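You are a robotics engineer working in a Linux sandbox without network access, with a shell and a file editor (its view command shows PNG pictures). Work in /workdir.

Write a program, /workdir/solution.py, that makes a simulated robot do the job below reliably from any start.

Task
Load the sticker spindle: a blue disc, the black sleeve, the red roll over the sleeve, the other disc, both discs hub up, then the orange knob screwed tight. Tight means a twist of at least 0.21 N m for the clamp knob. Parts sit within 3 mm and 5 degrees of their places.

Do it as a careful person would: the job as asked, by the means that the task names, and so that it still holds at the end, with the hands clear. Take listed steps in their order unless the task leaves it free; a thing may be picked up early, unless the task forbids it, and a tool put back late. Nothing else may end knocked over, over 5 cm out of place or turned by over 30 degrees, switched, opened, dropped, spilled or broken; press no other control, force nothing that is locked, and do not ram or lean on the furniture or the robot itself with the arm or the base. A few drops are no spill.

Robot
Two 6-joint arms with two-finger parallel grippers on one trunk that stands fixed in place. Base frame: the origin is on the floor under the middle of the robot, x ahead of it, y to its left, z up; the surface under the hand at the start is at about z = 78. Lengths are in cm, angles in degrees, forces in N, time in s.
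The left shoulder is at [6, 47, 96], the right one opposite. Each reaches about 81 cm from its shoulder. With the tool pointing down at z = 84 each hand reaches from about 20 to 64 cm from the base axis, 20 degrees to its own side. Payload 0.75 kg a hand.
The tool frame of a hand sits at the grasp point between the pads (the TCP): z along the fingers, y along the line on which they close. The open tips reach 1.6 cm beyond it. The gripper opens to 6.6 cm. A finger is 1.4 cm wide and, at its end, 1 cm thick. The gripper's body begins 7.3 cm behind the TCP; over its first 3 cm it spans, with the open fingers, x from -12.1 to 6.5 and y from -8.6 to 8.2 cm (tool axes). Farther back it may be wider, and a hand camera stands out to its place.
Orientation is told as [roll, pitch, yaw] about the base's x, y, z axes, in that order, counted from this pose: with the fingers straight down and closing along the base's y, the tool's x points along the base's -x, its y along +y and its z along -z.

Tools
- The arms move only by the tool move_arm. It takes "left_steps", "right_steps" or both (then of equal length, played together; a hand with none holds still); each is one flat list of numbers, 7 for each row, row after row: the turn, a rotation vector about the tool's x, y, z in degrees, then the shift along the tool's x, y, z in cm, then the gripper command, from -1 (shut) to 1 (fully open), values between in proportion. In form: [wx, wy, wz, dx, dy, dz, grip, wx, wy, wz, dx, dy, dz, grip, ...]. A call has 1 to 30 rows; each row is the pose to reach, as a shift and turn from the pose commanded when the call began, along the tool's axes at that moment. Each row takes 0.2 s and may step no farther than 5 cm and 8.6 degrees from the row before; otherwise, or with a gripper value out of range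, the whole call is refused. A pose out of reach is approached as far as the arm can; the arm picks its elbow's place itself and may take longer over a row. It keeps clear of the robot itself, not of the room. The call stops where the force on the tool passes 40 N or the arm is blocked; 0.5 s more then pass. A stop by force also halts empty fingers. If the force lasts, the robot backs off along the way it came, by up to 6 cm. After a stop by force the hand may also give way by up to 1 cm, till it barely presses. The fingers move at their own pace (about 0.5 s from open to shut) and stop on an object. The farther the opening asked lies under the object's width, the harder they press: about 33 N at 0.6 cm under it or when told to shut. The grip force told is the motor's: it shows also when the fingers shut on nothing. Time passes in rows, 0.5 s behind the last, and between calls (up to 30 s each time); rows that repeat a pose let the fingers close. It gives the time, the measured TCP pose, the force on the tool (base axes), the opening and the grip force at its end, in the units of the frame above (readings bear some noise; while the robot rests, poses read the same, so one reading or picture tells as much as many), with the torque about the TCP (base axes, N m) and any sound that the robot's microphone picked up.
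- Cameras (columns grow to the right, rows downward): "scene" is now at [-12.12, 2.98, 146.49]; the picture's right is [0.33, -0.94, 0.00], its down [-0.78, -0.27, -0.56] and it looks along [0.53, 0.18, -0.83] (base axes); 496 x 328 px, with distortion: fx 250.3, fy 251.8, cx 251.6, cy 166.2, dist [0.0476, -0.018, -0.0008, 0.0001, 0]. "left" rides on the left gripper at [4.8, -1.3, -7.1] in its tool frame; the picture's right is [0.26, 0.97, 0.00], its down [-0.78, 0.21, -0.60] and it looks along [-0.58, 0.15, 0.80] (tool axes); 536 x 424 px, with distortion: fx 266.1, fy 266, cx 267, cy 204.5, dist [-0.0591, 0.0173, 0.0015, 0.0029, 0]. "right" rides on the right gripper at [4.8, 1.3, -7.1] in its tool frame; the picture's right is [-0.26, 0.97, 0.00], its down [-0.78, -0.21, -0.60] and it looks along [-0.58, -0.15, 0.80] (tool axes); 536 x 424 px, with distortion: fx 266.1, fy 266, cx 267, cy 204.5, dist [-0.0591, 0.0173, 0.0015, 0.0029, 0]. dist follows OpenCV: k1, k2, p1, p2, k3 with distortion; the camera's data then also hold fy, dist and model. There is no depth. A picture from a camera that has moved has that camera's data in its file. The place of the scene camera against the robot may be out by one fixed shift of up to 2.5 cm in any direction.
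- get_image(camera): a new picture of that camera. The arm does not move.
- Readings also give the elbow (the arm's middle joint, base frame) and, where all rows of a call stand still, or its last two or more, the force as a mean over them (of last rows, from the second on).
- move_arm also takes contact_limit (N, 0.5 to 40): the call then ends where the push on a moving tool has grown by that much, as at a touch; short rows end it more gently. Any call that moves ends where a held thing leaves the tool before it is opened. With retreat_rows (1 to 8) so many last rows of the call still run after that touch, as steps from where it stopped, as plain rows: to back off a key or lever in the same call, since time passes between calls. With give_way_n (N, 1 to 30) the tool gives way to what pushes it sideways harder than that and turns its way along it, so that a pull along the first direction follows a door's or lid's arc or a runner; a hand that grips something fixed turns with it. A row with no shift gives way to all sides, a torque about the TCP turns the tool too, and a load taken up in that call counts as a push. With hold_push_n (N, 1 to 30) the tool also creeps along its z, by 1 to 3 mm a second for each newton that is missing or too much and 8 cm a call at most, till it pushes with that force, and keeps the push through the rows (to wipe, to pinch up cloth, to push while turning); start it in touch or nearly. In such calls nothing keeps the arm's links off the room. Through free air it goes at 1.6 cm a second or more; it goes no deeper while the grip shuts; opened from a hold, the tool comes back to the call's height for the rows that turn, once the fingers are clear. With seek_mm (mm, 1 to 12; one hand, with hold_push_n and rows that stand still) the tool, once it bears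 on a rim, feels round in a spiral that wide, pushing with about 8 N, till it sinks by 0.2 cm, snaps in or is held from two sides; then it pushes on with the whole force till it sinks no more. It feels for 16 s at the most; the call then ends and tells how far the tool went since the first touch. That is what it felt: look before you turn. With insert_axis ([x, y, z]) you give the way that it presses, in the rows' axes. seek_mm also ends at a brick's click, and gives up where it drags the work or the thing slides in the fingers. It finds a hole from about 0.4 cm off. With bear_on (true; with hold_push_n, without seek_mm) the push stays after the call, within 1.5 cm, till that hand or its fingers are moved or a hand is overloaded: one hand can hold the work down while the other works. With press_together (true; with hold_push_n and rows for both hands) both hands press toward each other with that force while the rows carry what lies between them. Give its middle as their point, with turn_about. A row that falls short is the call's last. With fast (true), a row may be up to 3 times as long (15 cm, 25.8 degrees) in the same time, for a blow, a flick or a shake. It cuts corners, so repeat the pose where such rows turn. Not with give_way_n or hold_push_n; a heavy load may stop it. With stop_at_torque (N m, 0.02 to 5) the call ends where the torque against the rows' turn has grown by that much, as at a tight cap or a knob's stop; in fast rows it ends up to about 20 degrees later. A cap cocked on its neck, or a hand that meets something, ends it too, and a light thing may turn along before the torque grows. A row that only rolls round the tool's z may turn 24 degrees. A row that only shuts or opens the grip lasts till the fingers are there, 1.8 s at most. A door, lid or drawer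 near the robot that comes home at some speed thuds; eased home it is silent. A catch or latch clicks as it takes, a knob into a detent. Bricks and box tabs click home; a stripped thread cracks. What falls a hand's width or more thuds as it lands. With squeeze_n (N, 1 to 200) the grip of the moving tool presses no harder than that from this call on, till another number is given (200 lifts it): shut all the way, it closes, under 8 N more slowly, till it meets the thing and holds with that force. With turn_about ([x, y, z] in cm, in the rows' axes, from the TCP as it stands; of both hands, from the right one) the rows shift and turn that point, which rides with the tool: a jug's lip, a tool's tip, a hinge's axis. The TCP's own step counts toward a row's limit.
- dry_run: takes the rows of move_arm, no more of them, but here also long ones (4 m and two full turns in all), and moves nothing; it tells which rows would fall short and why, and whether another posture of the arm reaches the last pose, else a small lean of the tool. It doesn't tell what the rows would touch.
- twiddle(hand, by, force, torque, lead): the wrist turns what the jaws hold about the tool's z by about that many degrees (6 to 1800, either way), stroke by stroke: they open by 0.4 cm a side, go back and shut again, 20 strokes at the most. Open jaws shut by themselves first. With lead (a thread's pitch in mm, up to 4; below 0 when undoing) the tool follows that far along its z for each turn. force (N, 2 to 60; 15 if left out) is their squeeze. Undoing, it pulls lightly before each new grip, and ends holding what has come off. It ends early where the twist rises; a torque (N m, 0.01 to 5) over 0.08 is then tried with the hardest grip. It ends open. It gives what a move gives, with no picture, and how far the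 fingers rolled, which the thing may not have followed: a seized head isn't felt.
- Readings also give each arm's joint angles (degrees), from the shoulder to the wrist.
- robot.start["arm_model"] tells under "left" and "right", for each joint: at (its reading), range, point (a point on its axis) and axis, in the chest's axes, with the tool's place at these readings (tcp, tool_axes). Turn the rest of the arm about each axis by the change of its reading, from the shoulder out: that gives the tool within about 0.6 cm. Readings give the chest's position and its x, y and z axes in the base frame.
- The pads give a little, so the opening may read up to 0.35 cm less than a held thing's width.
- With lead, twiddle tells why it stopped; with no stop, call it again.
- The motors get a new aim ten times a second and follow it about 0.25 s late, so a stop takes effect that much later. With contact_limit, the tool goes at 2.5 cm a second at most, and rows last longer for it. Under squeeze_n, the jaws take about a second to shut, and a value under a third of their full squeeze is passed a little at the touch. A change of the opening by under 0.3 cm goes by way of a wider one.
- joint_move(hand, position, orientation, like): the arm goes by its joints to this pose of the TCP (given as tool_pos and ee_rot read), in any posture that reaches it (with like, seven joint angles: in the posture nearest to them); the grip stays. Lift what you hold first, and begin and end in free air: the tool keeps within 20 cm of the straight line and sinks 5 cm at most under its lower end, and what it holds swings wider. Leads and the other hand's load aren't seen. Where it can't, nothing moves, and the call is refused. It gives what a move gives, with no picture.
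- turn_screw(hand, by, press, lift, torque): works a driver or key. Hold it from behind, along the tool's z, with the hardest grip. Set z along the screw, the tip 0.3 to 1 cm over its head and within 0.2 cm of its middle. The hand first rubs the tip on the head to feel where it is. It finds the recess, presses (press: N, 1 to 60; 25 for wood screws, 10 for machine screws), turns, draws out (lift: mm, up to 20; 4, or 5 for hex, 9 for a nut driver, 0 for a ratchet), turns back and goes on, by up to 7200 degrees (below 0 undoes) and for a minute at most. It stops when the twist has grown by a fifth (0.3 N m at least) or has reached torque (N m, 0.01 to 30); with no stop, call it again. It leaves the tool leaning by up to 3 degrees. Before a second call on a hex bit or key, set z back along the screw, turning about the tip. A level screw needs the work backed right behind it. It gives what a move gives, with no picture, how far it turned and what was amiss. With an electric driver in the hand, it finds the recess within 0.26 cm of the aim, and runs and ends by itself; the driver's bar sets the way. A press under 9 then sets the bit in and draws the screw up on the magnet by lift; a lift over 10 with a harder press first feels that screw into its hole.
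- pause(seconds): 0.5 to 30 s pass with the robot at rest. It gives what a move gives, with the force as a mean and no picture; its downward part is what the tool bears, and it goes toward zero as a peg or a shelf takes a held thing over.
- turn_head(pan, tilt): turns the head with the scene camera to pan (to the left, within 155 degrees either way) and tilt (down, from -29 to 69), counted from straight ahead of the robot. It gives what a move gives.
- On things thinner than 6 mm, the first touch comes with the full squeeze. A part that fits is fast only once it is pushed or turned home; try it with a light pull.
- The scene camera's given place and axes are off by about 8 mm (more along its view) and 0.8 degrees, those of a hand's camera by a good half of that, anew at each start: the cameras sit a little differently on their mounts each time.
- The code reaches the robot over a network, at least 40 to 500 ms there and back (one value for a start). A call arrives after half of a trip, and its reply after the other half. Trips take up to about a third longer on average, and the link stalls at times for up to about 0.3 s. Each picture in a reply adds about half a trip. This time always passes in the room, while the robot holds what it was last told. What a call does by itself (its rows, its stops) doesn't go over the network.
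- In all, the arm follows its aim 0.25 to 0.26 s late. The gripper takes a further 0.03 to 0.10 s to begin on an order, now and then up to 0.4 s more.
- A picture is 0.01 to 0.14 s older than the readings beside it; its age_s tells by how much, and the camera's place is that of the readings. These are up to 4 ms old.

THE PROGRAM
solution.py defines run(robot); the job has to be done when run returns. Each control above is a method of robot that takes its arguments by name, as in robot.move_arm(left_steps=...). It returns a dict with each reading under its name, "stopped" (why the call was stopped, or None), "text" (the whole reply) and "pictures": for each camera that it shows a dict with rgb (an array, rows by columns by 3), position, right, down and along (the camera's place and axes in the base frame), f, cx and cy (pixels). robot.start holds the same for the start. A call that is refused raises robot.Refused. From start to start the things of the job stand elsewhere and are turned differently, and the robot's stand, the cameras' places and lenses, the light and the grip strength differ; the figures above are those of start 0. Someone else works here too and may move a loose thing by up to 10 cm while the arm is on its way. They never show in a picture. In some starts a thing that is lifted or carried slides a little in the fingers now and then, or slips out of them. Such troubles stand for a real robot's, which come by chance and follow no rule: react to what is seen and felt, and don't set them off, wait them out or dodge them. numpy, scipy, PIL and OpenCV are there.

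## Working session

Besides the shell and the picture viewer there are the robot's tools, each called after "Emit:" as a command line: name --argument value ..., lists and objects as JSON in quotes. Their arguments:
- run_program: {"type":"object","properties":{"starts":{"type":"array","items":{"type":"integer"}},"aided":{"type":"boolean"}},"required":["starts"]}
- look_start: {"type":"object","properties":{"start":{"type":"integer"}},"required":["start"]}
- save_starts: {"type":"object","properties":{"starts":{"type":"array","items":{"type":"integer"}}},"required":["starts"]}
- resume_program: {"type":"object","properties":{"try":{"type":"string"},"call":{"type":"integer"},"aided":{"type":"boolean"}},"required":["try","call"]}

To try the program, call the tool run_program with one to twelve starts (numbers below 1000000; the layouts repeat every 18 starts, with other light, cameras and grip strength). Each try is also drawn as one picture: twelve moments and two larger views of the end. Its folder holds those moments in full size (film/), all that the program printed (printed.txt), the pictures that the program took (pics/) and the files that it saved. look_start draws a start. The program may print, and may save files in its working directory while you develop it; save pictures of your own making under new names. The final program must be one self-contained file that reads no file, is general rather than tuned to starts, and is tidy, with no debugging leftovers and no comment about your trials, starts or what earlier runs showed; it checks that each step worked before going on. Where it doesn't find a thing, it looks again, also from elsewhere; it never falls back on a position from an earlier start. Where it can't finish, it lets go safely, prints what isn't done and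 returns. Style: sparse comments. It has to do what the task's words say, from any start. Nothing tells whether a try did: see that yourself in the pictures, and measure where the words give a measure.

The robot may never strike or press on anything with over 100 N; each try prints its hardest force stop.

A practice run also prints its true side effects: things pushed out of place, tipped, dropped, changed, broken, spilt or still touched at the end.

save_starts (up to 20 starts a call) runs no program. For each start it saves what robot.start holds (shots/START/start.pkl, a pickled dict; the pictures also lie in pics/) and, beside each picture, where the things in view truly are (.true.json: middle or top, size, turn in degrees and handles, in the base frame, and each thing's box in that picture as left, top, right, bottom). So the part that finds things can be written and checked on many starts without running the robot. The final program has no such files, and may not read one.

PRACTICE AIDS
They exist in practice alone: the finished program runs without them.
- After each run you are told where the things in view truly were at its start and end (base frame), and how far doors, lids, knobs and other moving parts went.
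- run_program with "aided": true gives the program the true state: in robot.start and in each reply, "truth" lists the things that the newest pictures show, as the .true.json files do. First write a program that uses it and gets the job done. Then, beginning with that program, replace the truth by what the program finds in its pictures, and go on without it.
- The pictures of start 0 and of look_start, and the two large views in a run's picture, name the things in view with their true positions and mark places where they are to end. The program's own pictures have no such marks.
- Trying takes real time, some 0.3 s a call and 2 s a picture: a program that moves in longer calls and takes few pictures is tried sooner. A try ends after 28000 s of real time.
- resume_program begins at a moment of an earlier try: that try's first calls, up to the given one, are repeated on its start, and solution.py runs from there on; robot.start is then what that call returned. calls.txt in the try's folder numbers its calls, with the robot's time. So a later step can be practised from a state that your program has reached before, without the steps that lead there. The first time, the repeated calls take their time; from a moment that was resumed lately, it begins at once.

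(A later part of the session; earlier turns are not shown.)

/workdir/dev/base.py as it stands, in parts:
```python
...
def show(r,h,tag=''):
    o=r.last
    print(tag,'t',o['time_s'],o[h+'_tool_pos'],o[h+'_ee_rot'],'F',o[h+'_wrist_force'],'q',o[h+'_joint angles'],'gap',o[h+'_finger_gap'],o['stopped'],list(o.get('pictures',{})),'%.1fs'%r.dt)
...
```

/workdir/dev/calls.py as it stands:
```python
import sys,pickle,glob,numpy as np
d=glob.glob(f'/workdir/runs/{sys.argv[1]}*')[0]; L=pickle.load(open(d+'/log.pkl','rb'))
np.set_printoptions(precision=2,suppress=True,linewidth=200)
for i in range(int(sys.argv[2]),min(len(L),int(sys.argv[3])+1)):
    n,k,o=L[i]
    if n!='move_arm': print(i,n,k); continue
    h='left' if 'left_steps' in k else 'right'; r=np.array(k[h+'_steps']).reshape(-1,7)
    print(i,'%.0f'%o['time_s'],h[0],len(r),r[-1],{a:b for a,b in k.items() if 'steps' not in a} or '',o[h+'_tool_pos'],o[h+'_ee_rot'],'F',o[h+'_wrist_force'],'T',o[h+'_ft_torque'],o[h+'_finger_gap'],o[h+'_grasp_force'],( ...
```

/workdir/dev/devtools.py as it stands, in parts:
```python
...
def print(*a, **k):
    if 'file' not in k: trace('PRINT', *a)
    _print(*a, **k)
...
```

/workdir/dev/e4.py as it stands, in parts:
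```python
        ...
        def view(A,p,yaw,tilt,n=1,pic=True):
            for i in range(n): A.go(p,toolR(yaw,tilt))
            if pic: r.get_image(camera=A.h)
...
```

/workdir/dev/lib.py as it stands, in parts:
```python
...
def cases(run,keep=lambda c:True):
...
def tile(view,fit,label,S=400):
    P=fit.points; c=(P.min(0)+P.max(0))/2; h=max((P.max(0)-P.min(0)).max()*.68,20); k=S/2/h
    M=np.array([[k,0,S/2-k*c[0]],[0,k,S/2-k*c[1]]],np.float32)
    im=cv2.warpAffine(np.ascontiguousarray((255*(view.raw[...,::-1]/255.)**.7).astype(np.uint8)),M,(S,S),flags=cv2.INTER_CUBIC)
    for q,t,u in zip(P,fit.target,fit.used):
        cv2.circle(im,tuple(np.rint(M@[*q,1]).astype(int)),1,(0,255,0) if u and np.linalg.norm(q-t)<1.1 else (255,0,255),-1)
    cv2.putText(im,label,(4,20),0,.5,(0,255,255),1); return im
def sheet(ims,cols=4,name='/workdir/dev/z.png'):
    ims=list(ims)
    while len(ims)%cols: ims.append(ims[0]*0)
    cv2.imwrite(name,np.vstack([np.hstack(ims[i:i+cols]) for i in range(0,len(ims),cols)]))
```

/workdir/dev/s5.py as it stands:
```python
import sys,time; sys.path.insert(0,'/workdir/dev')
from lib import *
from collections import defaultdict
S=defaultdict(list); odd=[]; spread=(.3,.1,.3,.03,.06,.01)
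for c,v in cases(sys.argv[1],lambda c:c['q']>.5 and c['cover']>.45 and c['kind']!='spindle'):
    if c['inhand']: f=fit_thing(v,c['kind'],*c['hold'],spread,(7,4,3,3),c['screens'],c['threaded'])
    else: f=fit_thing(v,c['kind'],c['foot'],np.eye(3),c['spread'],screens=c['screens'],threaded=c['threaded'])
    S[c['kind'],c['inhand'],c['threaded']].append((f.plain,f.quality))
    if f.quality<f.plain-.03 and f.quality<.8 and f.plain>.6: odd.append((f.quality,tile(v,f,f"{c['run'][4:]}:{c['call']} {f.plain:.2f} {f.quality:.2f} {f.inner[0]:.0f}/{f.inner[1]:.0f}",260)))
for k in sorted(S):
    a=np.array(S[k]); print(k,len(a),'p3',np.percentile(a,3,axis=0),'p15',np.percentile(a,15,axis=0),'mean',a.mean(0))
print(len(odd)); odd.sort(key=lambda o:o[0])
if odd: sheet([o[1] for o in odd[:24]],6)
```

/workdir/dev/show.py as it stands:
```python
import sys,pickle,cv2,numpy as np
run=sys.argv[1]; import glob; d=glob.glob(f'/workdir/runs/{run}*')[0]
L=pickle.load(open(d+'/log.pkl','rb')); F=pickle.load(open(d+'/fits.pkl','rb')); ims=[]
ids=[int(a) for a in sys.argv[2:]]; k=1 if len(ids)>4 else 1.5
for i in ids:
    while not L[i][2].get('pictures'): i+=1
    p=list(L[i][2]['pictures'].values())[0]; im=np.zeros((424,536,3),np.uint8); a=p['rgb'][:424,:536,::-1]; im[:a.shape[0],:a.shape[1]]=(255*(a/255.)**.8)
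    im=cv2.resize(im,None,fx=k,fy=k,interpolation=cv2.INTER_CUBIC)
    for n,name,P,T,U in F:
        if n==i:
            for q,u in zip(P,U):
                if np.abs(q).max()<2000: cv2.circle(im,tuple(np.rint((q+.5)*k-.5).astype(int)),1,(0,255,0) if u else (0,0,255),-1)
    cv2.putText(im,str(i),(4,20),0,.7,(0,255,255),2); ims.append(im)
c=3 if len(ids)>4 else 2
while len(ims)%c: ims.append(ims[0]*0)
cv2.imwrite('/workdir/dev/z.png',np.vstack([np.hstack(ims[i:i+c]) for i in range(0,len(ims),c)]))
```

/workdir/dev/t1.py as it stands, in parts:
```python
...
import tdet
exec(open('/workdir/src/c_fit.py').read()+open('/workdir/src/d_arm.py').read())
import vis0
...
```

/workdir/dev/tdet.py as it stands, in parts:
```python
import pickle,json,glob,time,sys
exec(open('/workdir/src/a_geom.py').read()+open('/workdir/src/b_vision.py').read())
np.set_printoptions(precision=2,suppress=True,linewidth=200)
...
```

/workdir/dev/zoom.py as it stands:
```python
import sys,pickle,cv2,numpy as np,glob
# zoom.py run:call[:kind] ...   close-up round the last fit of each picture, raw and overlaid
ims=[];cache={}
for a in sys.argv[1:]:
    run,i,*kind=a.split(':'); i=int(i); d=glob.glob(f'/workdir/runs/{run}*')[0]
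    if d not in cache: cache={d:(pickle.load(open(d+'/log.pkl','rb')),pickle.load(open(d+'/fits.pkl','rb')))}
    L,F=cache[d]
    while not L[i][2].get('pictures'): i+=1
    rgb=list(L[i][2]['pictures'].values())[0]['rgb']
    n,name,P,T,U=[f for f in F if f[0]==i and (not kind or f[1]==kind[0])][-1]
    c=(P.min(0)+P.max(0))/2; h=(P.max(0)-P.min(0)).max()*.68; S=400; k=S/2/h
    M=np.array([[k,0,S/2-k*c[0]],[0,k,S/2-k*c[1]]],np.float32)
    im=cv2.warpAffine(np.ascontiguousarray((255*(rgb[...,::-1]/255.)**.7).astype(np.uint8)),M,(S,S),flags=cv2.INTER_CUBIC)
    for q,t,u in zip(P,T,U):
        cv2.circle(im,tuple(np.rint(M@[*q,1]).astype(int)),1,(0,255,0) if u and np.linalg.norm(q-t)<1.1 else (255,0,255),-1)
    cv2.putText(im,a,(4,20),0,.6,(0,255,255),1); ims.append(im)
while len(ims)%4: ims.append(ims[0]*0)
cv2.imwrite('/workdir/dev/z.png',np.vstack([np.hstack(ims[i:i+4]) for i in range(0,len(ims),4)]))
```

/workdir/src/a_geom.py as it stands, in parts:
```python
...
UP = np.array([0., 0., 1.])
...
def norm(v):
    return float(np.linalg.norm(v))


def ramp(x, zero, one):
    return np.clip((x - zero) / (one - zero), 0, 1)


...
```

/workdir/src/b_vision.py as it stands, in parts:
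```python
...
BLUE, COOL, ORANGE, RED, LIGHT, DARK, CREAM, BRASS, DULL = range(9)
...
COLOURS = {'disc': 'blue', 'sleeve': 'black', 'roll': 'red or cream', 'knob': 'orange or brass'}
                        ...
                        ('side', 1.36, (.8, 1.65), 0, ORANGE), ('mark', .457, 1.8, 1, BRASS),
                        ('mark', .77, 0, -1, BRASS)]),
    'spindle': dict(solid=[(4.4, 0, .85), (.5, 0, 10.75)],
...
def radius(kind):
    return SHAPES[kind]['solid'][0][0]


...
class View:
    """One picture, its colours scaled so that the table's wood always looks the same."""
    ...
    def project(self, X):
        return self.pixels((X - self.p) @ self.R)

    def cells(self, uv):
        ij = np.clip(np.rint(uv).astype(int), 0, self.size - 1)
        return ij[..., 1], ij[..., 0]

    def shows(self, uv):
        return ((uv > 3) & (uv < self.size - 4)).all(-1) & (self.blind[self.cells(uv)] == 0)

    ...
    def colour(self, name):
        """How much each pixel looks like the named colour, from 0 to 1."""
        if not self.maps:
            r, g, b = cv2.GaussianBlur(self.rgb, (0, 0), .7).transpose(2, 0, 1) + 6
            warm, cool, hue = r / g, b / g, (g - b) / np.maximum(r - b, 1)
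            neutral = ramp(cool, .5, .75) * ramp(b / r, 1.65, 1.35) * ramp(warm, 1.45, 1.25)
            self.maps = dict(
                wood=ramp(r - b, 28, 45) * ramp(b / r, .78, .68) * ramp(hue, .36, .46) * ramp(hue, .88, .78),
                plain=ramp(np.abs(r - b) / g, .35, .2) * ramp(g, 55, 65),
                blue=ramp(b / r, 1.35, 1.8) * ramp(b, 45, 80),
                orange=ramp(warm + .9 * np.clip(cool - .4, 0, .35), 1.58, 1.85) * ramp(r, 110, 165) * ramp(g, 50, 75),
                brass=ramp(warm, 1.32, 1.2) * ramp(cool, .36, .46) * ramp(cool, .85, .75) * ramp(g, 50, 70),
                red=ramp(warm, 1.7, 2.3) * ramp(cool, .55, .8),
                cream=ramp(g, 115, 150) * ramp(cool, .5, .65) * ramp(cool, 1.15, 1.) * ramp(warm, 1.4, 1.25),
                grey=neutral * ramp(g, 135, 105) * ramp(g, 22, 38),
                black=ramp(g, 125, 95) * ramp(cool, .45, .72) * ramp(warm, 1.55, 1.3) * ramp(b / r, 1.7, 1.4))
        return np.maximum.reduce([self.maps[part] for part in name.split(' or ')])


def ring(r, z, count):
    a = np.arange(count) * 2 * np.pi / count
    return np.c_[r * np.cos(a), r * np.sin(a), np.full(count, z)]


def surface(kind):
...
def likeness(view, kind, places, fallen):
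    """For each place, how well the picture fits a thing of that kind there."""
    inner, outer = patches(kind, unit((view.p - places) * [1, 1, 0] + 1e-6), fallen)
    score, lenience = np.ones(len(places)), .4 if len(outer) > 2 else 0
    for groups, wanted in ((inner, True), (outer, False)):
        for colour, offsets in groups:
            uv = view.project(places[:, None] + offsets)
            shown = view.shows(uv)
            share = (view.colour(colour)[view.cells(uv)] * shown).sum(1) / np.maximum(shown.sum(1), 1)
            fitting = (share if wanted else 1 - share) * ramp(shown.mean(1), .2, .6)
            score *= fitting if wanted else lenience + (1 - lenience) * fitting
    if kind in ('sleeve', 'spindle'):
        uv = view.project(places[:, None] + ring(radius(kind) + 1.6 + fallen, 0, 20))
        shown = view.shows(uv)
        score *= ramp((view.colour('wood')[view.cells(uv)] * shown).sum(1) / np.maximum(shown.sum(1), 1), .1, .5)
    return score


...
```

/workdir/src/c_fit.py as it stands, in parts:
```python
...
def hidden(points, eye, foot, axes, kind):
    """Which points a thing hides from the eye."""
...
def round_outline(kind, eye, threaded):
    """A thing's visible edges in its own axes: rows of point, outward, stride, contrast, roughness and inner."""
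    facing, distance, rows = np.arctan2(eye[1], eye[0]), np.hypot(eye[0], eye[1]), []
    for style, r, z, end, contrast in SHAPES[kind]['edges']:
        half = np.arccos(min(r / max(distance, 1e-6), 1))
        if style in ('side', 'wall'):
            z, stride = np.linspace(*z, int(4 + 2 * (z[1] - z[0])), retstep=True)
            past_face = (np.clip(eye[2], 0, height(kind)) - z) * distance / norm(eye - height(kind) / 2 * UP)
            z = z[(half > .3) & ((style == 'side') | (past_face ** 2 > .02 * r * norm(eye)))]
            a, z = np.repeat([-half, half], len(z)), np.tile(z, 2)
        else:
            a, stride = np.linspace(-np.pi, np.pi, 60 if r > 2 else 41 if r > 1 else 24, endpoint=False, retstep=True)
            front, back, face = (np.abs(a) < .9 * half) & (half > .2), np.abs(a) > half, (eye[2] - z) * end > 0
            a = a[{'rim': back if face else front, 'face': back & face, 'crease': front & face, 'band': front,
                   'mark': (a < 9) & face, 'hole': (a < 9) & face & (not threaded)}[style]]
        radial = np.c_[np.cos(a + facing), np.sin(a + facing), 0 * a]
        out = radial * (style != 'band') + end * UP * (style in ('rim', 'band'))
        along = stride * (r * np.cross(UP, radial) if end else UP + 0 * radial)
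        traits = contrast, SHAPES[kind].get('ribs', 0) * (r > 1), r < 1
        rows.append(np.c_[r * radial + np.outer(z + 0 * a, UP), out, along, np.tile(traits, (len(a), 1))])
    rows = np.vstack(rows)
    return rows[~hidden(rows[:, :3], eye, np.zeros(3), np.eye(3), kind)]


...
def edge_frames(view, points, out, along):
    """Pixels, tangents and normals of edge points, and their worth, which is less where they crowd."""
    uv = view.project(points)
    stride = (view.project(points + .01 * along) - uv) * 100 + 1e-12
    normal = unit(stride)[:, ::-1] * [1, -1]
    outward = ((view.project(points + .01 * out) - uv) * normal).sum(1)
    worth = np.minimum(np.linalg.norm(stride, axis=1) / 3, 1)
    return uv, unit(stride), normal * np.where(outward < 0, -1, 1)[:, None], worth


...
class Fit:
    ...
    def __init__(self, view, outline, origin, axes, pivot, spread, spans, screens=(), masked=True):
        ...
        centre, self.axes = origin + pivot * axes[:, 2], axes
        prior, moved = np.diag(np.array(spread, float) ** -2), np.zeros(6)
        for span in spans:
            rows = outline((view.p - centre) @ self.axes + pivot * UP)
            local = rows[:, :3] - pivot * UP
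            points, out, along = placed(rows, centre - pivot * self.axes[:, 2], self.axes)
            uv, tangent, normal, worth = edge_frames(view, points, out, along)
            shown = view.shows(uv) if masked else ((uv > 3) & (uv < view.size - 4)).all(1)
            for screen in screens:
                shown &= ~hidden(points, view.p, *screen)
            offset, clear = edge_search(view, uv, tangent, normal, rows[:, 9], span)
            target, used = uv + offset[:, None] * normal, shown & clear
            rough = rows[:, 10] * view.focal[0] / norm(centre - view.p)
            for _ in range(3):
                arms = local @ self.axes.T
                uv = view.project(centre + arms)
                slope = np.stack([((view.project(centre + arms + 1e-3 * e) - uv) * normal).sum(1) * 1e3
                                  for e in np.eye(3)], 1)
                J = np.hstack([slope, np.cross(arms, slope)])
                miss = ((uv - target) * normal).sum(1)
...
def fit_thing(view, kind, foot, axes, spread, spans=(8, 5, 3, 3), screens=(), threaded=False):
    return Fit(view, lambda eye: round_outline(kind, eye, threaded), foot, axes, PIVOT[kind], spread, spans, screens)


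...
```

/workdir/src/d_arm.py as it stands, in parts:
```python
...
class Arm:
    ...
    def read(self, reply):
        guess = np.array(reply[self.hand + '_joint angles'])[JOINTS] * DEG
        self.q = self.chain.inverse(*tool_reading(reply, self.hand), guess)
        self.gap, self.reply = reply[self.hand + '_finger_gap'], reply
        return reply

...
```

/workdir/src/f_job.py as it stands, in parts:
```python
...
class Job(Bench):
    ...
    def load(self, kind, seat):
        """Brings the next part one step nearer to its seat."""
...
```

```bash
cd /workdir; python dev/zoom.py 017_start6:342:knob 017_start6:345:knob 017_start6:347:knob 017_start6:350:knob 017_start6:352:knob 017_start6:361:knob 017_start6:368:knob 017_start6:370:knob; cp dev/z.png dev/z1.png; cat > dev/s10.py <<'E'
import sys; sys.path.insert(0,'/workdir/dev')
from lib import *
ims=[]
for d in ('017_start1','017_start2'):
    L=pickle.load(open(f'/workdir/runs/{d}/log.pkl','rb'))
    for n,k,o in [l for l in L if l[0]=='get_image' and l[1]['camera']=='scene'][1:4]:
        v=View(o['pictures']['scene']); im=np.ascontiguousarray(v.raw[...,::-1].astype(np.uint8)); w=v.colour('wood')>.4
        im[w]=im[w]*.6+np.array([0,100,0])
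        for x in range(20,81,10):
            for y in range(-60,71,10):
                u=v.project(np.array([x,y,78.])); cv2.circle(im,tuple(u.astype(int)),2 if x==60 or y==0 else 1,(0,0,255),-1)
        ims.append(im)
sheet(ims,3)
E
python dev/s10.py
```

```text
(no output)
```

View /workdir/dev/z.png

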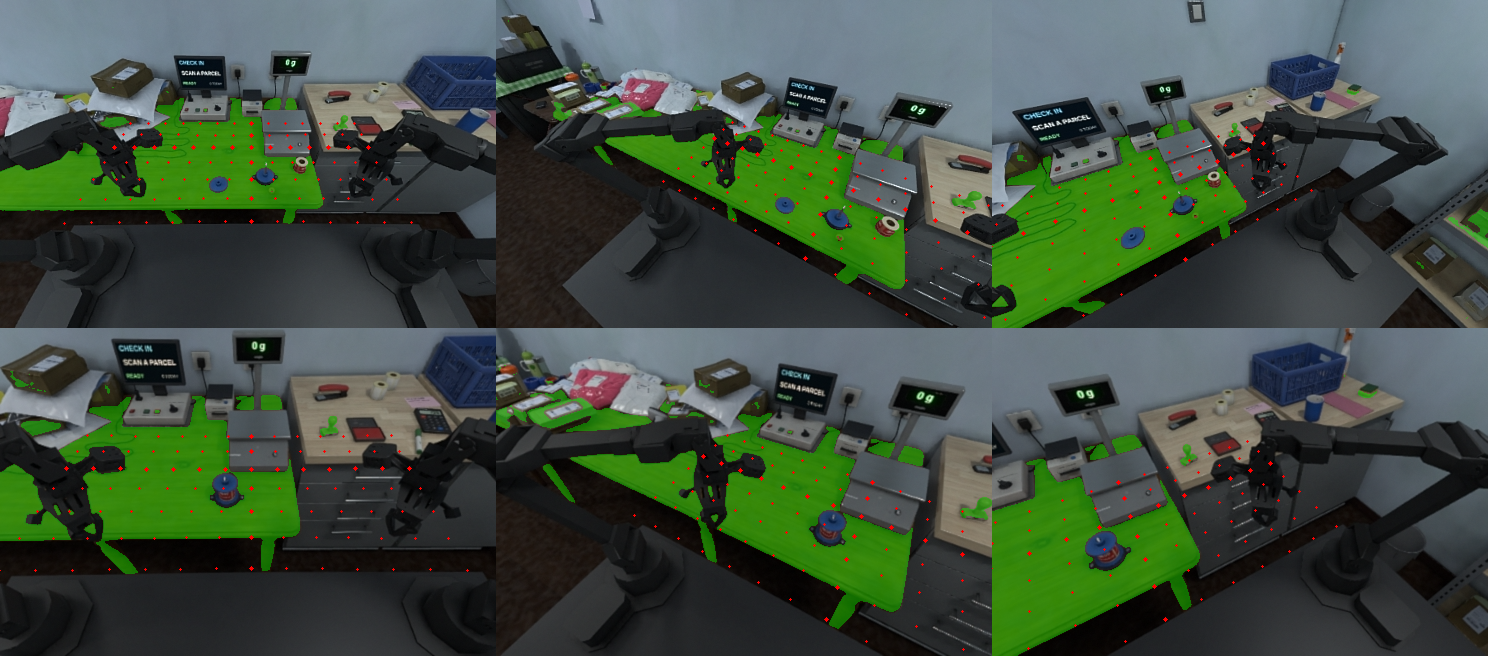

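View /workdir/dev/z1.png

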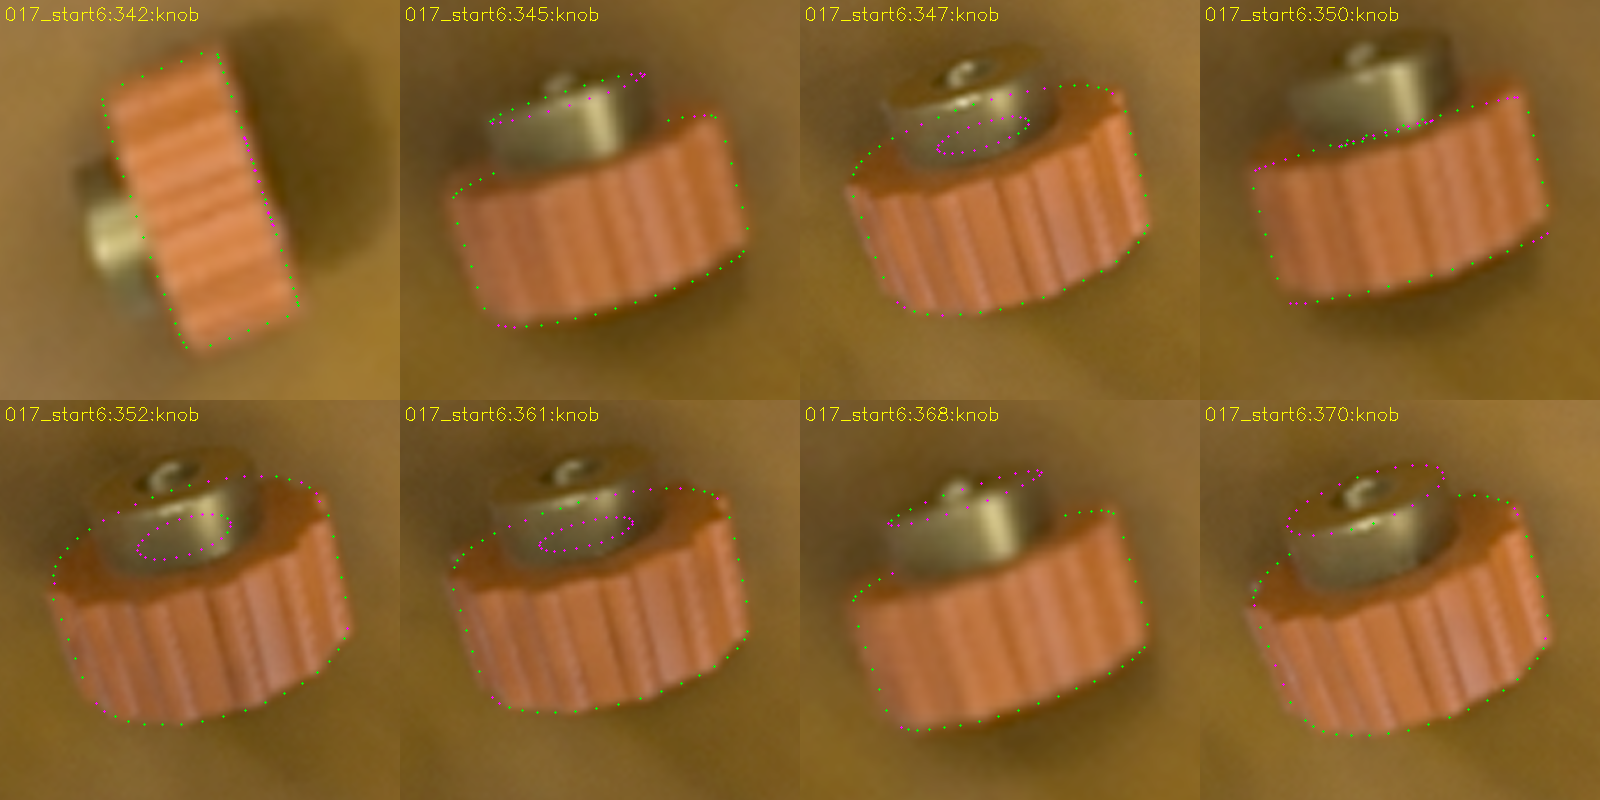

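```bash
cd /workdir; cat > dev/sub.py <<'E'
def sub(p,*pairs):
    p='/workdir/src/'+p; s=open(p).read()
    for a,b in pairs:
        assert s.count(a)==1,(p,a,s.count(a))
        s=s.replace(a,b)
    open(p,'w').write(s)
E
python - <<'E'
import sys; sys.path.insert(0,'/workdir/dev')
from sub import sub
sub('b_vision.py',
("('mark', .77, 0, -1, BRASS)]),","('mark', .77, 0, -1, BRASS), ('brim', .77, 0, -1, COOL)]),"),
("""    if kind in ('sleeve', 'spindle'):
        uv = view.project(places[:, None] + ring(radius(kind) + 1.6 + fallen, 0, 20))
        shown = view.shows(uv)
        score *= ramp((view.colour('wood')[view.cells(uv)] * shown).sum(1) / np.maximum(shown.sum(1), 1), .1, .5)
    return score
""","""    if kind in ('sleeve', 'spindle'):
        score *= ramp(view.share('wood', places[:, None] + ring(radius(kind) + 1.6 + fallen, 0, 20))[0], .1, .5)
    return score
"""),
("""            uv = view.project(places[:, None] + offsets)
            shown = view.shows(uv)
            share = (view.colour(colour)[view.cells(uv)] * shown).sum(1) / np.maximum(shown.sum(1), 1)
            fitting = (share if wanted else 1 - share) * ramp(shown.mean(1), .2, .6)
""","""            share, shown = view.share(colour, places[:, None] + offsets)
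            fitting = (share if wanted else 1 - share) * ramp(shown, .2, .6)
"""),
("""name.split(' or ')])
""","""name.split(' or ')])

    def share(self, colour, points):
        \"\"\"The share of a colour among the points that show, and the share of the points that show.\"\"\"
        uv = self.project(points)
        shown = self.shows(uv)
        return (self.colour(colour)[self.cells(uv)] * shown).sum(-1) / np.maximum(shown.sum(-1), 1), shown.mean(-1)
"""))
sub('c_fit.py',
("""            front, back, face = (np.abs(a) < .9 * half) & (half > .2), np.abs(a) > half, (eye[2] - z) * end > 0
            a = a[{'rim': back if face else front, 'face': back & face, 'crease': front & face, 'band': front,
                   'mark': (a < 9) & face, 'hole': (a < 9) & face & (not threaded)}[style]]
""","""            front, back = (np.abs(a) < .9 * half) & (half > .2), np.abs(a) > half
            face, steep = (eye[2] - z) * end > 0, np.full(len(a), (eye[2] - z) * end > .5 * distance)
            a = a[{'rim': back if face else front, 'face': back & face, 'crease': front & face, 'band': front,
                   'brim': (np.abs(a) < .6 * half) & ~steep, 'mark': steep, 'hole': steep & (not threaded)}[style]]
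"""),
("out = radial * (style != 'band') + end * UP * (style in ('rim', 'band'))","out = radial * (style not in ('band', 'brim')) + end * UP * (style in ('rim', 'band', 'brim'))"),
("""    uv = view.project(points)
    shown = view.shows(uv)
    for screen in screens:
        shown &= ~hidden(points, view.p, *screen)
    return view.colour(COLOURS[kind])[view.cells(uv)][shown].sum() / max(shown.sum(), 1)
""","""    for screen in screens:
        points = points[~hidden(points, view.p, *screen)]
    return view.share(COLOURS[kind], points)[0] if len(points) else 0.
"""))
E
sed -i 's/for d in glob.glob(f.\/workdir\/runs\/{r}\*.)\]/for d in glob.glob(f"\/workdir\/runs\/{r}*")]/' dev/cases.py; time python dev/cases.py 017_start6 017_start4
sed -i "s/^def one/T=T[:1]+T[2:3]+T[6:]+[('017_start6','knob',(26.4,1.4),(342,345,347,350,352,356,359,361,365,368,370,374)),('017_start6','knob',(32.6,1.9),(316,319,321))]\ndef one/" dev/s7.py; python dev/s7.py | cut -c1-120; python dev/s5.py 015 2>&1 | tail -3
```

```text
[285, 211]
016_start1 224 knob cand 0.61 q 1.00 m 51 in 1.00 cov 1.00 col 0.56 gap 0.27 [ 0.01  0.01 -1.  ] 1.6s
016_start1 226 knob cand 0.52 q 1.00 m 47 in 1.00 cov 1.00 col 0.43 gap 0.10 [-0.05  0.02 -1.  ] 1.5s
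016_start1 233 knob cand 0.74 q 1.00 m 47 in 1.00 cov 1.00 col 0.62 gap 0.11 [ 0.04  0.01 -1.  ] 1.5s
016_start1 235 knob cand 0.77 q 1.00 m 65 in 1.00 cov 1.00 col 0.67 gap -0.04 [ 0.05  0.   -1.  ] 1.7s
016_start1 237 knob cand 0.85 q 0.99 m 69 in 1.00 cov 1.00 col 0.57 gap -0.01 [ 0.04  0.   -1.  ] 1.8s
016_start3 70 sleeve cand 1.00 q 0.89 m 42 in 0.51 cov 1.00 col 1.00 gap 0.06 [-0.91  0.42  0.03] 1.0s
016_start3 74 sleeve cand 0.87 q 0.98 m 85 in 0.92 cov 1.00 col 0.99 gap 0.09 [-0.91  0.41 -0.01] 1.4s
016_start4 93 sleeve cand 1.00 q 1.00 m 40 in 1.00 cov 1.00 col 1.00 gap -0.17 [ 0.96 -0.27 -0.04] 1.2s
016_start4 95 sleeve cand 1.00 q 1.00 m 46 in 1.00 cov 1.00 col 1.00 gap -0.02 [-0.95  0.3  -0.01] 1.3s
016_start4 97 sleeve cand 1.00 q 1.00 m 58 in 1.00 cov 1.00 col 1.00 gap -0.02 [-0.96  0.29  0.  ] 1.3s
016_start4 116 sleeve cand 1.00 q 1.00 m 41 in 1.00 cov 1.00 col 1.00 gap -0.04 [ 0.71  0.7  -0.03] 1.1s
016_start6 157 roll cand 0.90 q 0.86 m 65 in 1.00 cov 0.92 col 0.75 gap -0.10 [-0.01  1.    0.01] 1.5s
016_start6 159 roll cand 0.97 q 0.89 m 81 in 1.00 cov 1.00 col 0.79 gap -0.05 [-0.01  1.    0.  ] 1.7s
016_start6 161 roll cand 0.94 q 0.88 m 87 in 1.00 cov 1.00 col 0.85 gap -0.03 [-0.01  1.    0.  ] 1.7s
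016_start6 182 roll cand 0.91 q 0.83 m 68 in 1.00 cov 1.00 col 0.84 gap -0.26 [-0.96  0.26 -0.05] 1.5s
016_start6 184 roll cand 1.00 q 0.89 m 50 in 1.00 cov 1.00 col 0.81 gap 0.26 [-0.96  0.26 -0.  ] 1.6s
016_start6 186 roll cand 1.00 q 0.88 m 52 in 1.00 cov 1.00 col 0.86 gap 0.28 [-0.97  0.26 -0.  ] 1.1s
016_start8 97 sleeve cand 0.99 q 0.84 m 34 in 0.35 cov 1.00 col 0.99 gap 0.18 [ 0.54  0.84 -0.02] 1.3s
016_start8 100 sleeve cand 1.00 q 1.00 m 53 in 1.00 cov 1.00 col 1.00 gap -0.02 [ 0.57  0.82 -0.09] 1.4s
016_start8 103 sleeve cand 1.00 q 1.00 m 43 in 1.00 cov 1.00 col 1.00 gap 0.14 [ 0.54  0.84 -0.  ] 1.1s
016_start8 105 sleeve cand 0.98 q 1.00 m 53 in 1.00 cov 1.00 col 1.00 gap 0.02 [ 0.53  0.85 -0.  ] 1.2s
017_start6 342 knob cand 0.91 q 0.98 m 32 in 0.92 cov 1.00 col 1.00 gap 0.08 [ 0.51  0.86 -0.04] 1.5s
017_start6 345 knob cand 0.88 q 1.00 m 32 in 1.00 cov 1.00 col 0.91 gap 0.23 [0.49 0.87 0.06] 1.3s
017_start6 347 knob cand 0.89 q 1.00 m 44 in 1.00 cov 1.00 col 0.82 gap 0.08 [0.53 0.85 0.03] 1.2s
017_start6 350 knob cand 0.91 q 1.00 m 34 in 1.00 cov 1.00 col 0.85 gap 0.14 [0.51 0.86 0.05] 0.7s
017_start6 352 knob cand 0.90 q 1.00 m 45 in 1.00 cov 1.00 col 0.78 gap 0.04 [0.53 0.85 0.02] 0.9s
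017_start6 356 knob cand 0.84 q 0.98 m 31 in 0.92 cov 1.00 col 1.00 gap 0.06 [ 0.49  0.87 -0.05] 0.7s
017_start6 359 knob cand 0.91 q 1.00 m 31 in 1.00 cov 1.00 col 0.92 gap 0.15 [0.54 0.84 0.07] 0.6s
017_start6 361 knob cand 0.89 q 1.00 m 44 in 1.00 cov 1.00 col 0.81 gap 0.08 [0.53 0.85 0.02] 0.9s
017_start6 365 knob cand 0.88 q 0.98 m 32 in 0.92 cov 1.00 col 1.00 gap 0.09 [ 0.51  0.86 -0.04] 0.9s
017_start6 368 knob cand 0.88 q 0.97 m 31 in 0.88 cov 1.00 col 0.89 gap 0.16 [0.54 0.84 0.05] 0.7s
017_start6 370 knob cand 0.86 q 1.00 m 44 in 1.00 cov 1.00 col 0.79 gap 0.11 [0.53 0.85 0.03] 0.7s
017_start6 374 knob cand 0.87 q 0.96 m 31 in 0.82 cov 1.00 col 1.00 gap 0.12 [ 0.55  0.83 -0.03] 0.9s
017_start6 316 knob cand 0.90 q 1.00 m 42 in 1.00 cov 1.00 col 0.73 gap 0.04 [ 0.07 -0.04 -1.  ] 1.1s
017_start6 319 knob cand 0.90 q 1.00 m 57 in 1.00 cov 1.00 col 0.94 gap 0.34 [ 0.05  0.02 -1.  ] 1.3s
017_start6 321 knob cand 0.88 q 1.00 m 66 in 1.00 cov 1.00 col 0.81 gap 0.19 [ 0.02  0.02 -1.  ] 1.1s
    S[c['kind'],c['inhand'],c['threaded']].append((f.plain,f.quality))
                                                   ^^^^^^^
AttributeError: 'Fit' object has no attribute 'plain'
real	2m20.342s
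user	3m15.489s
sys	0m2.127s
```

View /workdir/dev/z.png

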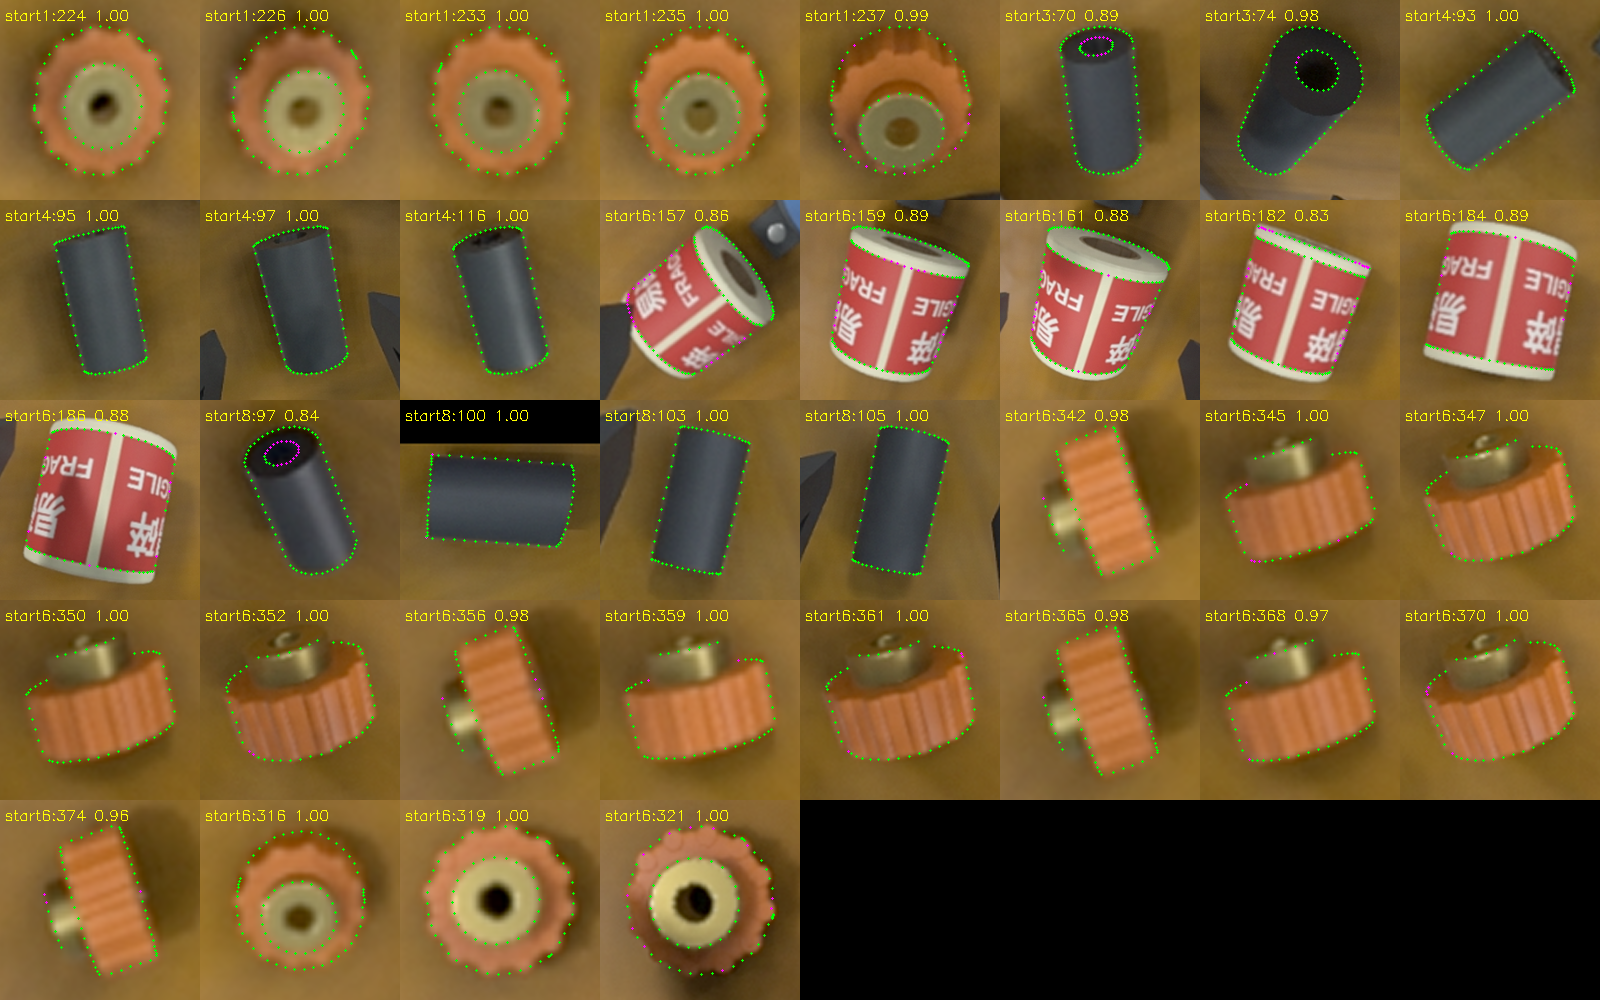

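```bash
cd /workdir; cat > dev/s5.py <<'E'
import sys,time; sys.path.insert(0,'/workdir/dev')
from lib import *
from collections import defaultdict
S=defaultdict(list); odd=[]; spread=(.3,.1,.3,.03,.06,.01)
for c,v in cases(sys.argv[1],lambda c:c['q']>.6 and c['cover']>.45 and c['kind']!='spindle'):
    if c['inhand']: f=fit_thing(v,c['kind'],*c['hold'],spread,(7,4,3,3),c['screens'],c['threaded'])
    else: f=fit_thing(v,c['kind'],c['foot'],np.eye(3),c['spread'],screens=c['screens'],threaded=c['threaded'])
    S[c['kind'],c['inhand'],c['threaded']].append((f.quality,f.inner_quality,norm(f.origin-c['origin'])))
for k in sorted(S):
    a=np.array(S[k]); print(k,len(a),'q p0/3/15',np.percentile(a[:,0],[0,3,15]),'inner',np.percentile(a[:,1],[0,3]),'shift p50/97',np.percentile(a[:,2],[50,97]))
E
python dev/s5.py 015; sed -n '/^\[\(3[7-9]\|[4-7][0-9]\)[0-9] /p' runs/017_start6/trace.txt | grep "route\|AGAIN\|PRINT\|STOP\|in hand\|SOUND" | cut -c1-130 | head -60
```

```text
('disc', False, False) 227 q p0/3/15 [0.78 0.98 1.  ] inner [1. 1.] shift p50/97 [0.01 0.07]
('disc', False, True) 165 q p0/3/15 [0.72 0.77 0.82] inner [1. 1.] shift p50/97 [0.   0.02]
('disc', True, False) 118 q p0/3/15 [0.81 0.84 0.89] inner [0.88 0.88] shift p50/97 [0. 0.]
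('disc', True, True) 71 q p0/3/15 [0.65 0.71 0.74] inner [1. 1.] shift p50/97 [0.   0.03]
('knob', False, False) 212 q p0/3/15 [0.75 0.78 0.84] inner [0.37 0.43] shift p50/97 [0.04 0.16]
('knob', False, True) 23 q p0/3/15 [1. 1. 1.] inner [1. 1.] shift p50/97 [0.03 0.05]
('knob', True, False) 55 q p0/3/15 [0.94 0.98 0.98] inner [0.92 1.  ] shift p50/97 [0. 0.]
('knob', True, True) 13 q p0/3/15 [0.96 0.97 1.  ] inner [1. 1.] shift p50/97 [0. 0.]
('roll', False, False) 131 q p0/3/15 [0.73 0.74 0.78] inner [1. 1.] shift p50/97 [0.01 0.05]
('roll', False, True) 11 q p0/3/15 [0.86 0.89 0.96] inner [1. 1.] shift p50/97 [0.02 0.03]
('roll', True, False) 56 q p0/3/15 [0.84 0.85 0.88] inner [1. 1.] shift p50/97 [0.   0.01]
('roll', True, True) 61 q p0/3/15 [0.35 0.87 0.89] inner [1. 1.] shift p50/97 [0.   0.01]
('sleeve', False, False) 101 q p0/3/15 [0.84 0.9  0.96] inner [0.77 1.  ] shift p50/97 [0.03 0.17]
('sleeve', False, True) 71 q p0/3/15 [0.9  0.93 0.98] inner [1. 1.] shift p50/97 [0.04 0.07]
('sleeve', True, False) 60 q p0/3/15 [0.68 0.84 0.96] inner [1. 1.] shift p50/97 [0.   0.03]
('sleeve', True, True) 32 q p0/3/15 [0.93 0.94 0.97] inner [1. 1.] shift p50/97 [0.01 0.04]
[370 736] AGAIN knob
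[374 748] route knob 1.21 left [ 57. -15. -60.] [26.    0.   78.05]
[385 773] in hand knob q 1.00 cover 1.00 [0.7  0.56 1.6 ] [-0.09  0.06 -0.17] [ 0.04  0.55 -0.07] gap 4.8
[385 773] AGAIN knob
[385 773] route knob 4.04 left [ 57.   0. -90.] [26.   -6.   78.05]
[393 791] PRINT Trying again: the fingers met something above the knob
[395 795] route knob 5.01 right [ -90. -180.   60.] [36.    0.   78.05]
[400 814] AGAIN knob
[405 828] route knob 5.00 right [90.  0. 60.] [36.    0.   78.05]
[410 850] AGAIN knob
[414 863] route knob 5.00 right [90.  0. 60.] [30.   -2.   78.05]
[419 884] AGAIN knob
[423 898] route knob 5.01 right [90.  0. 60.] [36.    0.   78.05]
[428 919] AGAIN knob
[432 932] route knob 5.00 right [90.  0. 60.] [26.   -6.   78.04]
[437 955] AGAIN knob
[441 968] route knob 5.00 right [90.  0. 60.] [26.   -2.   78.04]
[446 989] AGAIN knob
[450 1002] route knob 5.00 right [90.  0. 60.] [36.    0.   78.04]
[455 1026] AGAIN knob
[459 1038] route knob 5.00 right [90.  0. 60.] [36.    0.   78.04]
[464 1060] AGAIN knob
[468 1073] route knob 5.00 right [90.  0. 60.] [36.    0.   78.04]
[473 1095] AGAIN knob
[477 1106] route knob 5.00 right [90.  0. 60.] [36.    0.   78.04]
[482 1128] AGAIN knob
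[482 1128] route knob 2.92 right [ -43. -180.   30.] [26.   -4.   78.04]
[487 1145] AGAIN knob
[491 1158] route knob 5.00 right [90.  0. 60.] [36.    0.   78.03]
[496 1179] AGAIN knob
[500 1190] route knob 5.00 right [90.  0. 60.] [36.    0.   78.03]
[505 1210] AGAIN knob
[509 1222] route knob 5.00 right [90.  0. 60.] [36.    0.   78.03]
[514 1244] AGAIN knob
[518 1255] route knob 5.00 right [90.  0. 60.] [36.    0.   78.03]
[523 1275] AGAIN knob
[527 1288] route knob 5.00 right [90.  0. 60.] [36.    0.   78.03]
[532 1309] AGAIN knob
[536 1322] route knob 5.00 right [90.  0. 60.] [36.    0.   78.03]
[541 1342] AGAIN knob
[541 1342] route knob 3.05 right [ -43. -180.   30.] [26.   -4.   78.03]
[546 1360] AGAIN knob
[550 1373] route knob 5.00 right [90.  0. 60.] [36.    0.   78.03]
[555 1390] AGAIN knob
[559 1402] route knob 5.00 right [90.  0. 60.] [36.    0.   78.03]
[562 1415] AGAIN knob
[562 1415] route knob 5.01 right [ -90. -180.   60.] [36.    0.   78.03]
[570 1435] in hand knob q 0.70 cover 1.00 [-0.73 -0.03  0.74] [-0.01  0.03 -0.11] [ 0.01 -2.17 -0.02] gap 4.75
[573 1439] in hand knob q 0.46 cover 0.74 [-0.76 -0.01  0.84] [-0.03 -0.01  0.04] [ 0.   -0.22 -0.03] gap 2.63
[575 1443] in hand knob q 0.43 cover 0.74 [-0.76 -0.01  0.85] [-0.03 -0.01  0.04] [ 0.   -0.39 -0.03] gap 2.63
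[577 1447] in hand knob q 0.49 cover 0.76 [-0.81 -0.01  0.9 ] [-0.08 -0.01  0.1 ] [ 0.   -0.35 -0.08] gap 2.63
[579 1455] in hand knob q 0.48 cover 0.76 [-0.84 -0.    0.89] [-0.11 -0.    0.09] [ 0.   -1.8  -0.06] gap 2.63
[585 1470] route knob 5.00 right [90.  0. 60.] [36.    0.   78.03]
[590 1492] AGAIN knob
[594 1500] route knob 5.00 right [ -90. -180.   60.] [36.    0.   78.03]
[602 1521] in hand knob q 0.72 cover 1.00 [-0.76 -0.01  0.58] [-0.02  0.04 -0.11] [ 0.02 -3.2  -0.04] gap 4.83
[605 1524] in hand knob q 0.62 cover 0.77 [-0.76 -0.04  1.36] [-0.01 -0.04  0.68] [-0.19 25.22  0.04] gap 2.63
[607 1529] in hand knob q 0.55 cover 0.77 [-0.77 -0.05  1.38] [-0.   -0.01  0.02] [-0.01  0.21 -0.02] gap 2.63
[609 1532] in hand knob q 0.66 cover 0.75 [-0.75 -0.07  1.34] [ 0.02 -0.02 -0.04] [0.03 0.72 0.08] gap 2.63
[611 1540] in hand knob q 0.70 cover 0.76 [-0.74 -0.08  1.34] [ 0.02 -0.02  0.02] [-0.05  1.18 -0.08] gap 2.63
```

```bash
cd /workdir; sed -n '/^\[3[7-9][0-9] /p' runs/017_start6/trace.txt | grep -v "disc\|roll\|knob fallen" | cut -c1-150 | sed -n 6,30p; python dev/calls.py 017_start6 375 394 | cut -c1-200; python dev/show.py 017_start6 377 379 385 388 390 395;  cp dev/z.png dev/z1.png; cat > dev/s11.py <<'E'
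import sys,time; sys.path.insert(0,'/workdir/dev')
from lib import *
odd=[]
for c,v in cases('015',lambda c:c['q']>.6 and c['cover']>.45 and c['kind']=='knob' and not c['inhand']):
    f=fit_thing(v,c['kind'],c['foot'],np.eye(3),c['spread'],screens=c['screens'],threaded=c['threaded'])
    odd.append((f.quality,tile(v,f,f"{c['run'][4:]}:{c['call']} {c['q']:.2f} {f.quality:.2f}",200)))
odd.sort(key=lambda o:o[0]); sheet([o[1] for o in odd[:64:4]],8)
E
python dev/s11.py
```

```text
[374 748] astray knob q 0.88 cover 1.00 [27.1   2.25 79.39] [-0.6  -0.79  0.12] gap 0.10 colour 0.99
[374 748] route knob 1.21 left [ 57. -15. -60.] [26.    0.   78.05]
[376 759] astray knob q 0.90 cover 1.00 [27.1   2.36 79.45] [-0.53 -0.84  0.12] gap 0.17 colour 1.00
[378 764] astray knob q 1.00 cover 1.00 [27.13  2.45 79.47] [-0.52 -0.85  0.02] gap 0.11 colour 0.83
[385 773] in hand knob q 1.00 cover 1.00 [0.7  0.56 1.6 ] [-0.09  0.06 -0.17] [ 0.04  0.55 -0.07] gap 4.8
[385 773] AGAIN knob
[385 773] route knob 4.04 left [ 57.   0. -90.] [26.   -6.   78.05]
[388 782] astray knob q 0.90 cover 1.00 [27.12  2.49 79.54] [-0.52 -0.85 -0.03] gap 0.11 colour 0.95
[390 785] astray knob q 0.90 cover 1.00 [27.13  2.53 79.61] [-0.53 -0.85 -0.06] gap 0.13 colour 0.95
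[393 791] PRINT Trying again: the fingers met something above the knob
[395 795] route knob 5.01 right [ -90. -180.   60.] [36.    0.   78.05]
[398 809] astray knob q 0.86 cover 1.00 [27.09  2.52 79.88] [-0.5  -0.84 -0.18] gap 0.20 colour 0.99
375 759 l 15 [-0.86 30.96 64.84 -0.55 -0.66  5.74  1.  ]  [25.92, 1.46, 92.59] [-13.8, 27.0, -135.4] F [-4.0, 16.8, -3.3] T [-0.19, 0.01, -0.05] 6.58 0.1  
376 get_image {'camera': 'left'}
377 764 l 11 [-0.58 -0.82  0.25 -4.53  3.34  7.52  0.44]  [26.56, 0.11, 83.3] [-13.5, 26.5, -136.3] F [-4.4, 14.9, 1.5] T [0.07, -0.03, -0.02] 4.8 0.1  
378 get_image {'camera': 'left'}
379 767 l 4 [ 3.99  4.61 -5.71 -0.44 -0.03  0.83  0.44]  [26.48, 0.42, 82.45] [-14.7, 31.8, -131.1] F [-4.6, 14.8, 1.7] T [-0.19, 0.01, -0.05] 4.8 0.1  
380 768 l 2 [ 0.46 -0.26 -0.79  0.16 -0.04  0.27  0.44]  [26.39, 0.54, 81.92] [-14.8, 32.0, -130.3] F [2.3, -8.4, 0.9] T [0.18, 0.02, 0.03] 4.8 0.0  
381 770 l 5 [-0.46 -0.08  0.51 -1.05  0.13  1.47  0.44] {'contact_limit': 15} [26.35, 0.59, 80.18] [-14.4, 32.3, -130.3] F [4.1, -13.2, 4.9] T [0.09, -0.04, 0.02] 4.79 0.0  
382 771 l 2 [ 0.34 -0.75  0.2   0.23 -0.35  0.7   0.44]  [26.35, 0.59, 80.18] [-14.4, 32.3, -130.3] F [4.0, -12.1, 4.6] T [0.07, -0.01, 0.01] 4.79 0.0  
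383 772 l 2 [ 0.24 -0.79  0.42  0.19 -0.73  0.78  0.44]  [26.35, 0.59, 80.18] [-14.4, 32.3, -130.3] F [4.5, -11.7, 4.0] T [0.05, -0.02, 0.08] 4.8 0.0  
384 773 l 2 [ 0.27 -0.88  0.46  0.31 -0.99  0.93  0.44]  [26.35, 0.59, 80.18] [-14.4, 32.3, -130.3] F [3.4, -10.4, 3.5] T [0.03, -0.01, 0.06] 4.8 0.2  
385 get_image {'camera': 'left'}
386 780 l 10 [ -0.87  -2.69  -0.46   5.87  -3.85 -12.01   0.44]  [26.25, 0.15, 81.56] [-13.8, 31.5, -130.3] F [-2.6, 11.0, 0.1] T [-0.17, 0.01, -0.04] 4.8 0.0  
387 782 l 6 [-11.04  -0.25 -11.22   4.81  -2.28 -10.06   0.44]  [25.32, -0.9, 91.58] [2.9, 33.1, -118.0] F [4.8, -19.7, 0.4] T [0.15, 0.11, 0.07] 4.8 0.0  
388 get_image {'camera': 'left'}
389 785 l 10 [-3.91  4.35  3.23 -4.89  4.5   6.95  0.44]  [26.34, -2.14, 92.0] [5.7, 32.3, -117.8] F [-1.7, 5.9, 1.1] T [-0.19, 0.01, -0.1] 4.8 0.1  
390 get_image {'camera': 'left'}
391 788 l 8 [ 0.85  6.09  4.96 -4.48 -1.94 10.42  0.44]  [26.62, -0.61, 82.96] [2.6, 37.5, -122.1] F [0.0, -3.7, 2.7] T [0.14, 0.08, 0.07] 4.8 0.0  
392 790 l 2 [-0.89 -1.25 -0.64  0.37 -0.91  0.3   0.44]  [26.51, 0.75, 81.39] [4.2, 37.3, -119.8] F [6.7, -18.1, -0.2] T [-0.22, 0.41, 0.75] 4.8 0.0  
393 791 l 4 [ 0.42  0.42  2.51 -2.11  0.04  2.02  0.44] {'contact_limit': 15} [26.51, 0.76, 81.38] [4.3, 37.2, -119.8] F [7.1, -18.2, 1.4] T [-0.17, 0.38, 0.69] 4.8 0.0  
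394 792 l 2 [0.   0.   0.   0.   0.   0.   0.44]  [26.51, 0.78, 81.38] [4.2, 37.2, -119.8] F [6.5, -14.9, -0.6] T [-0.09, 0.24, 0.63] 4.8 0.1  
```

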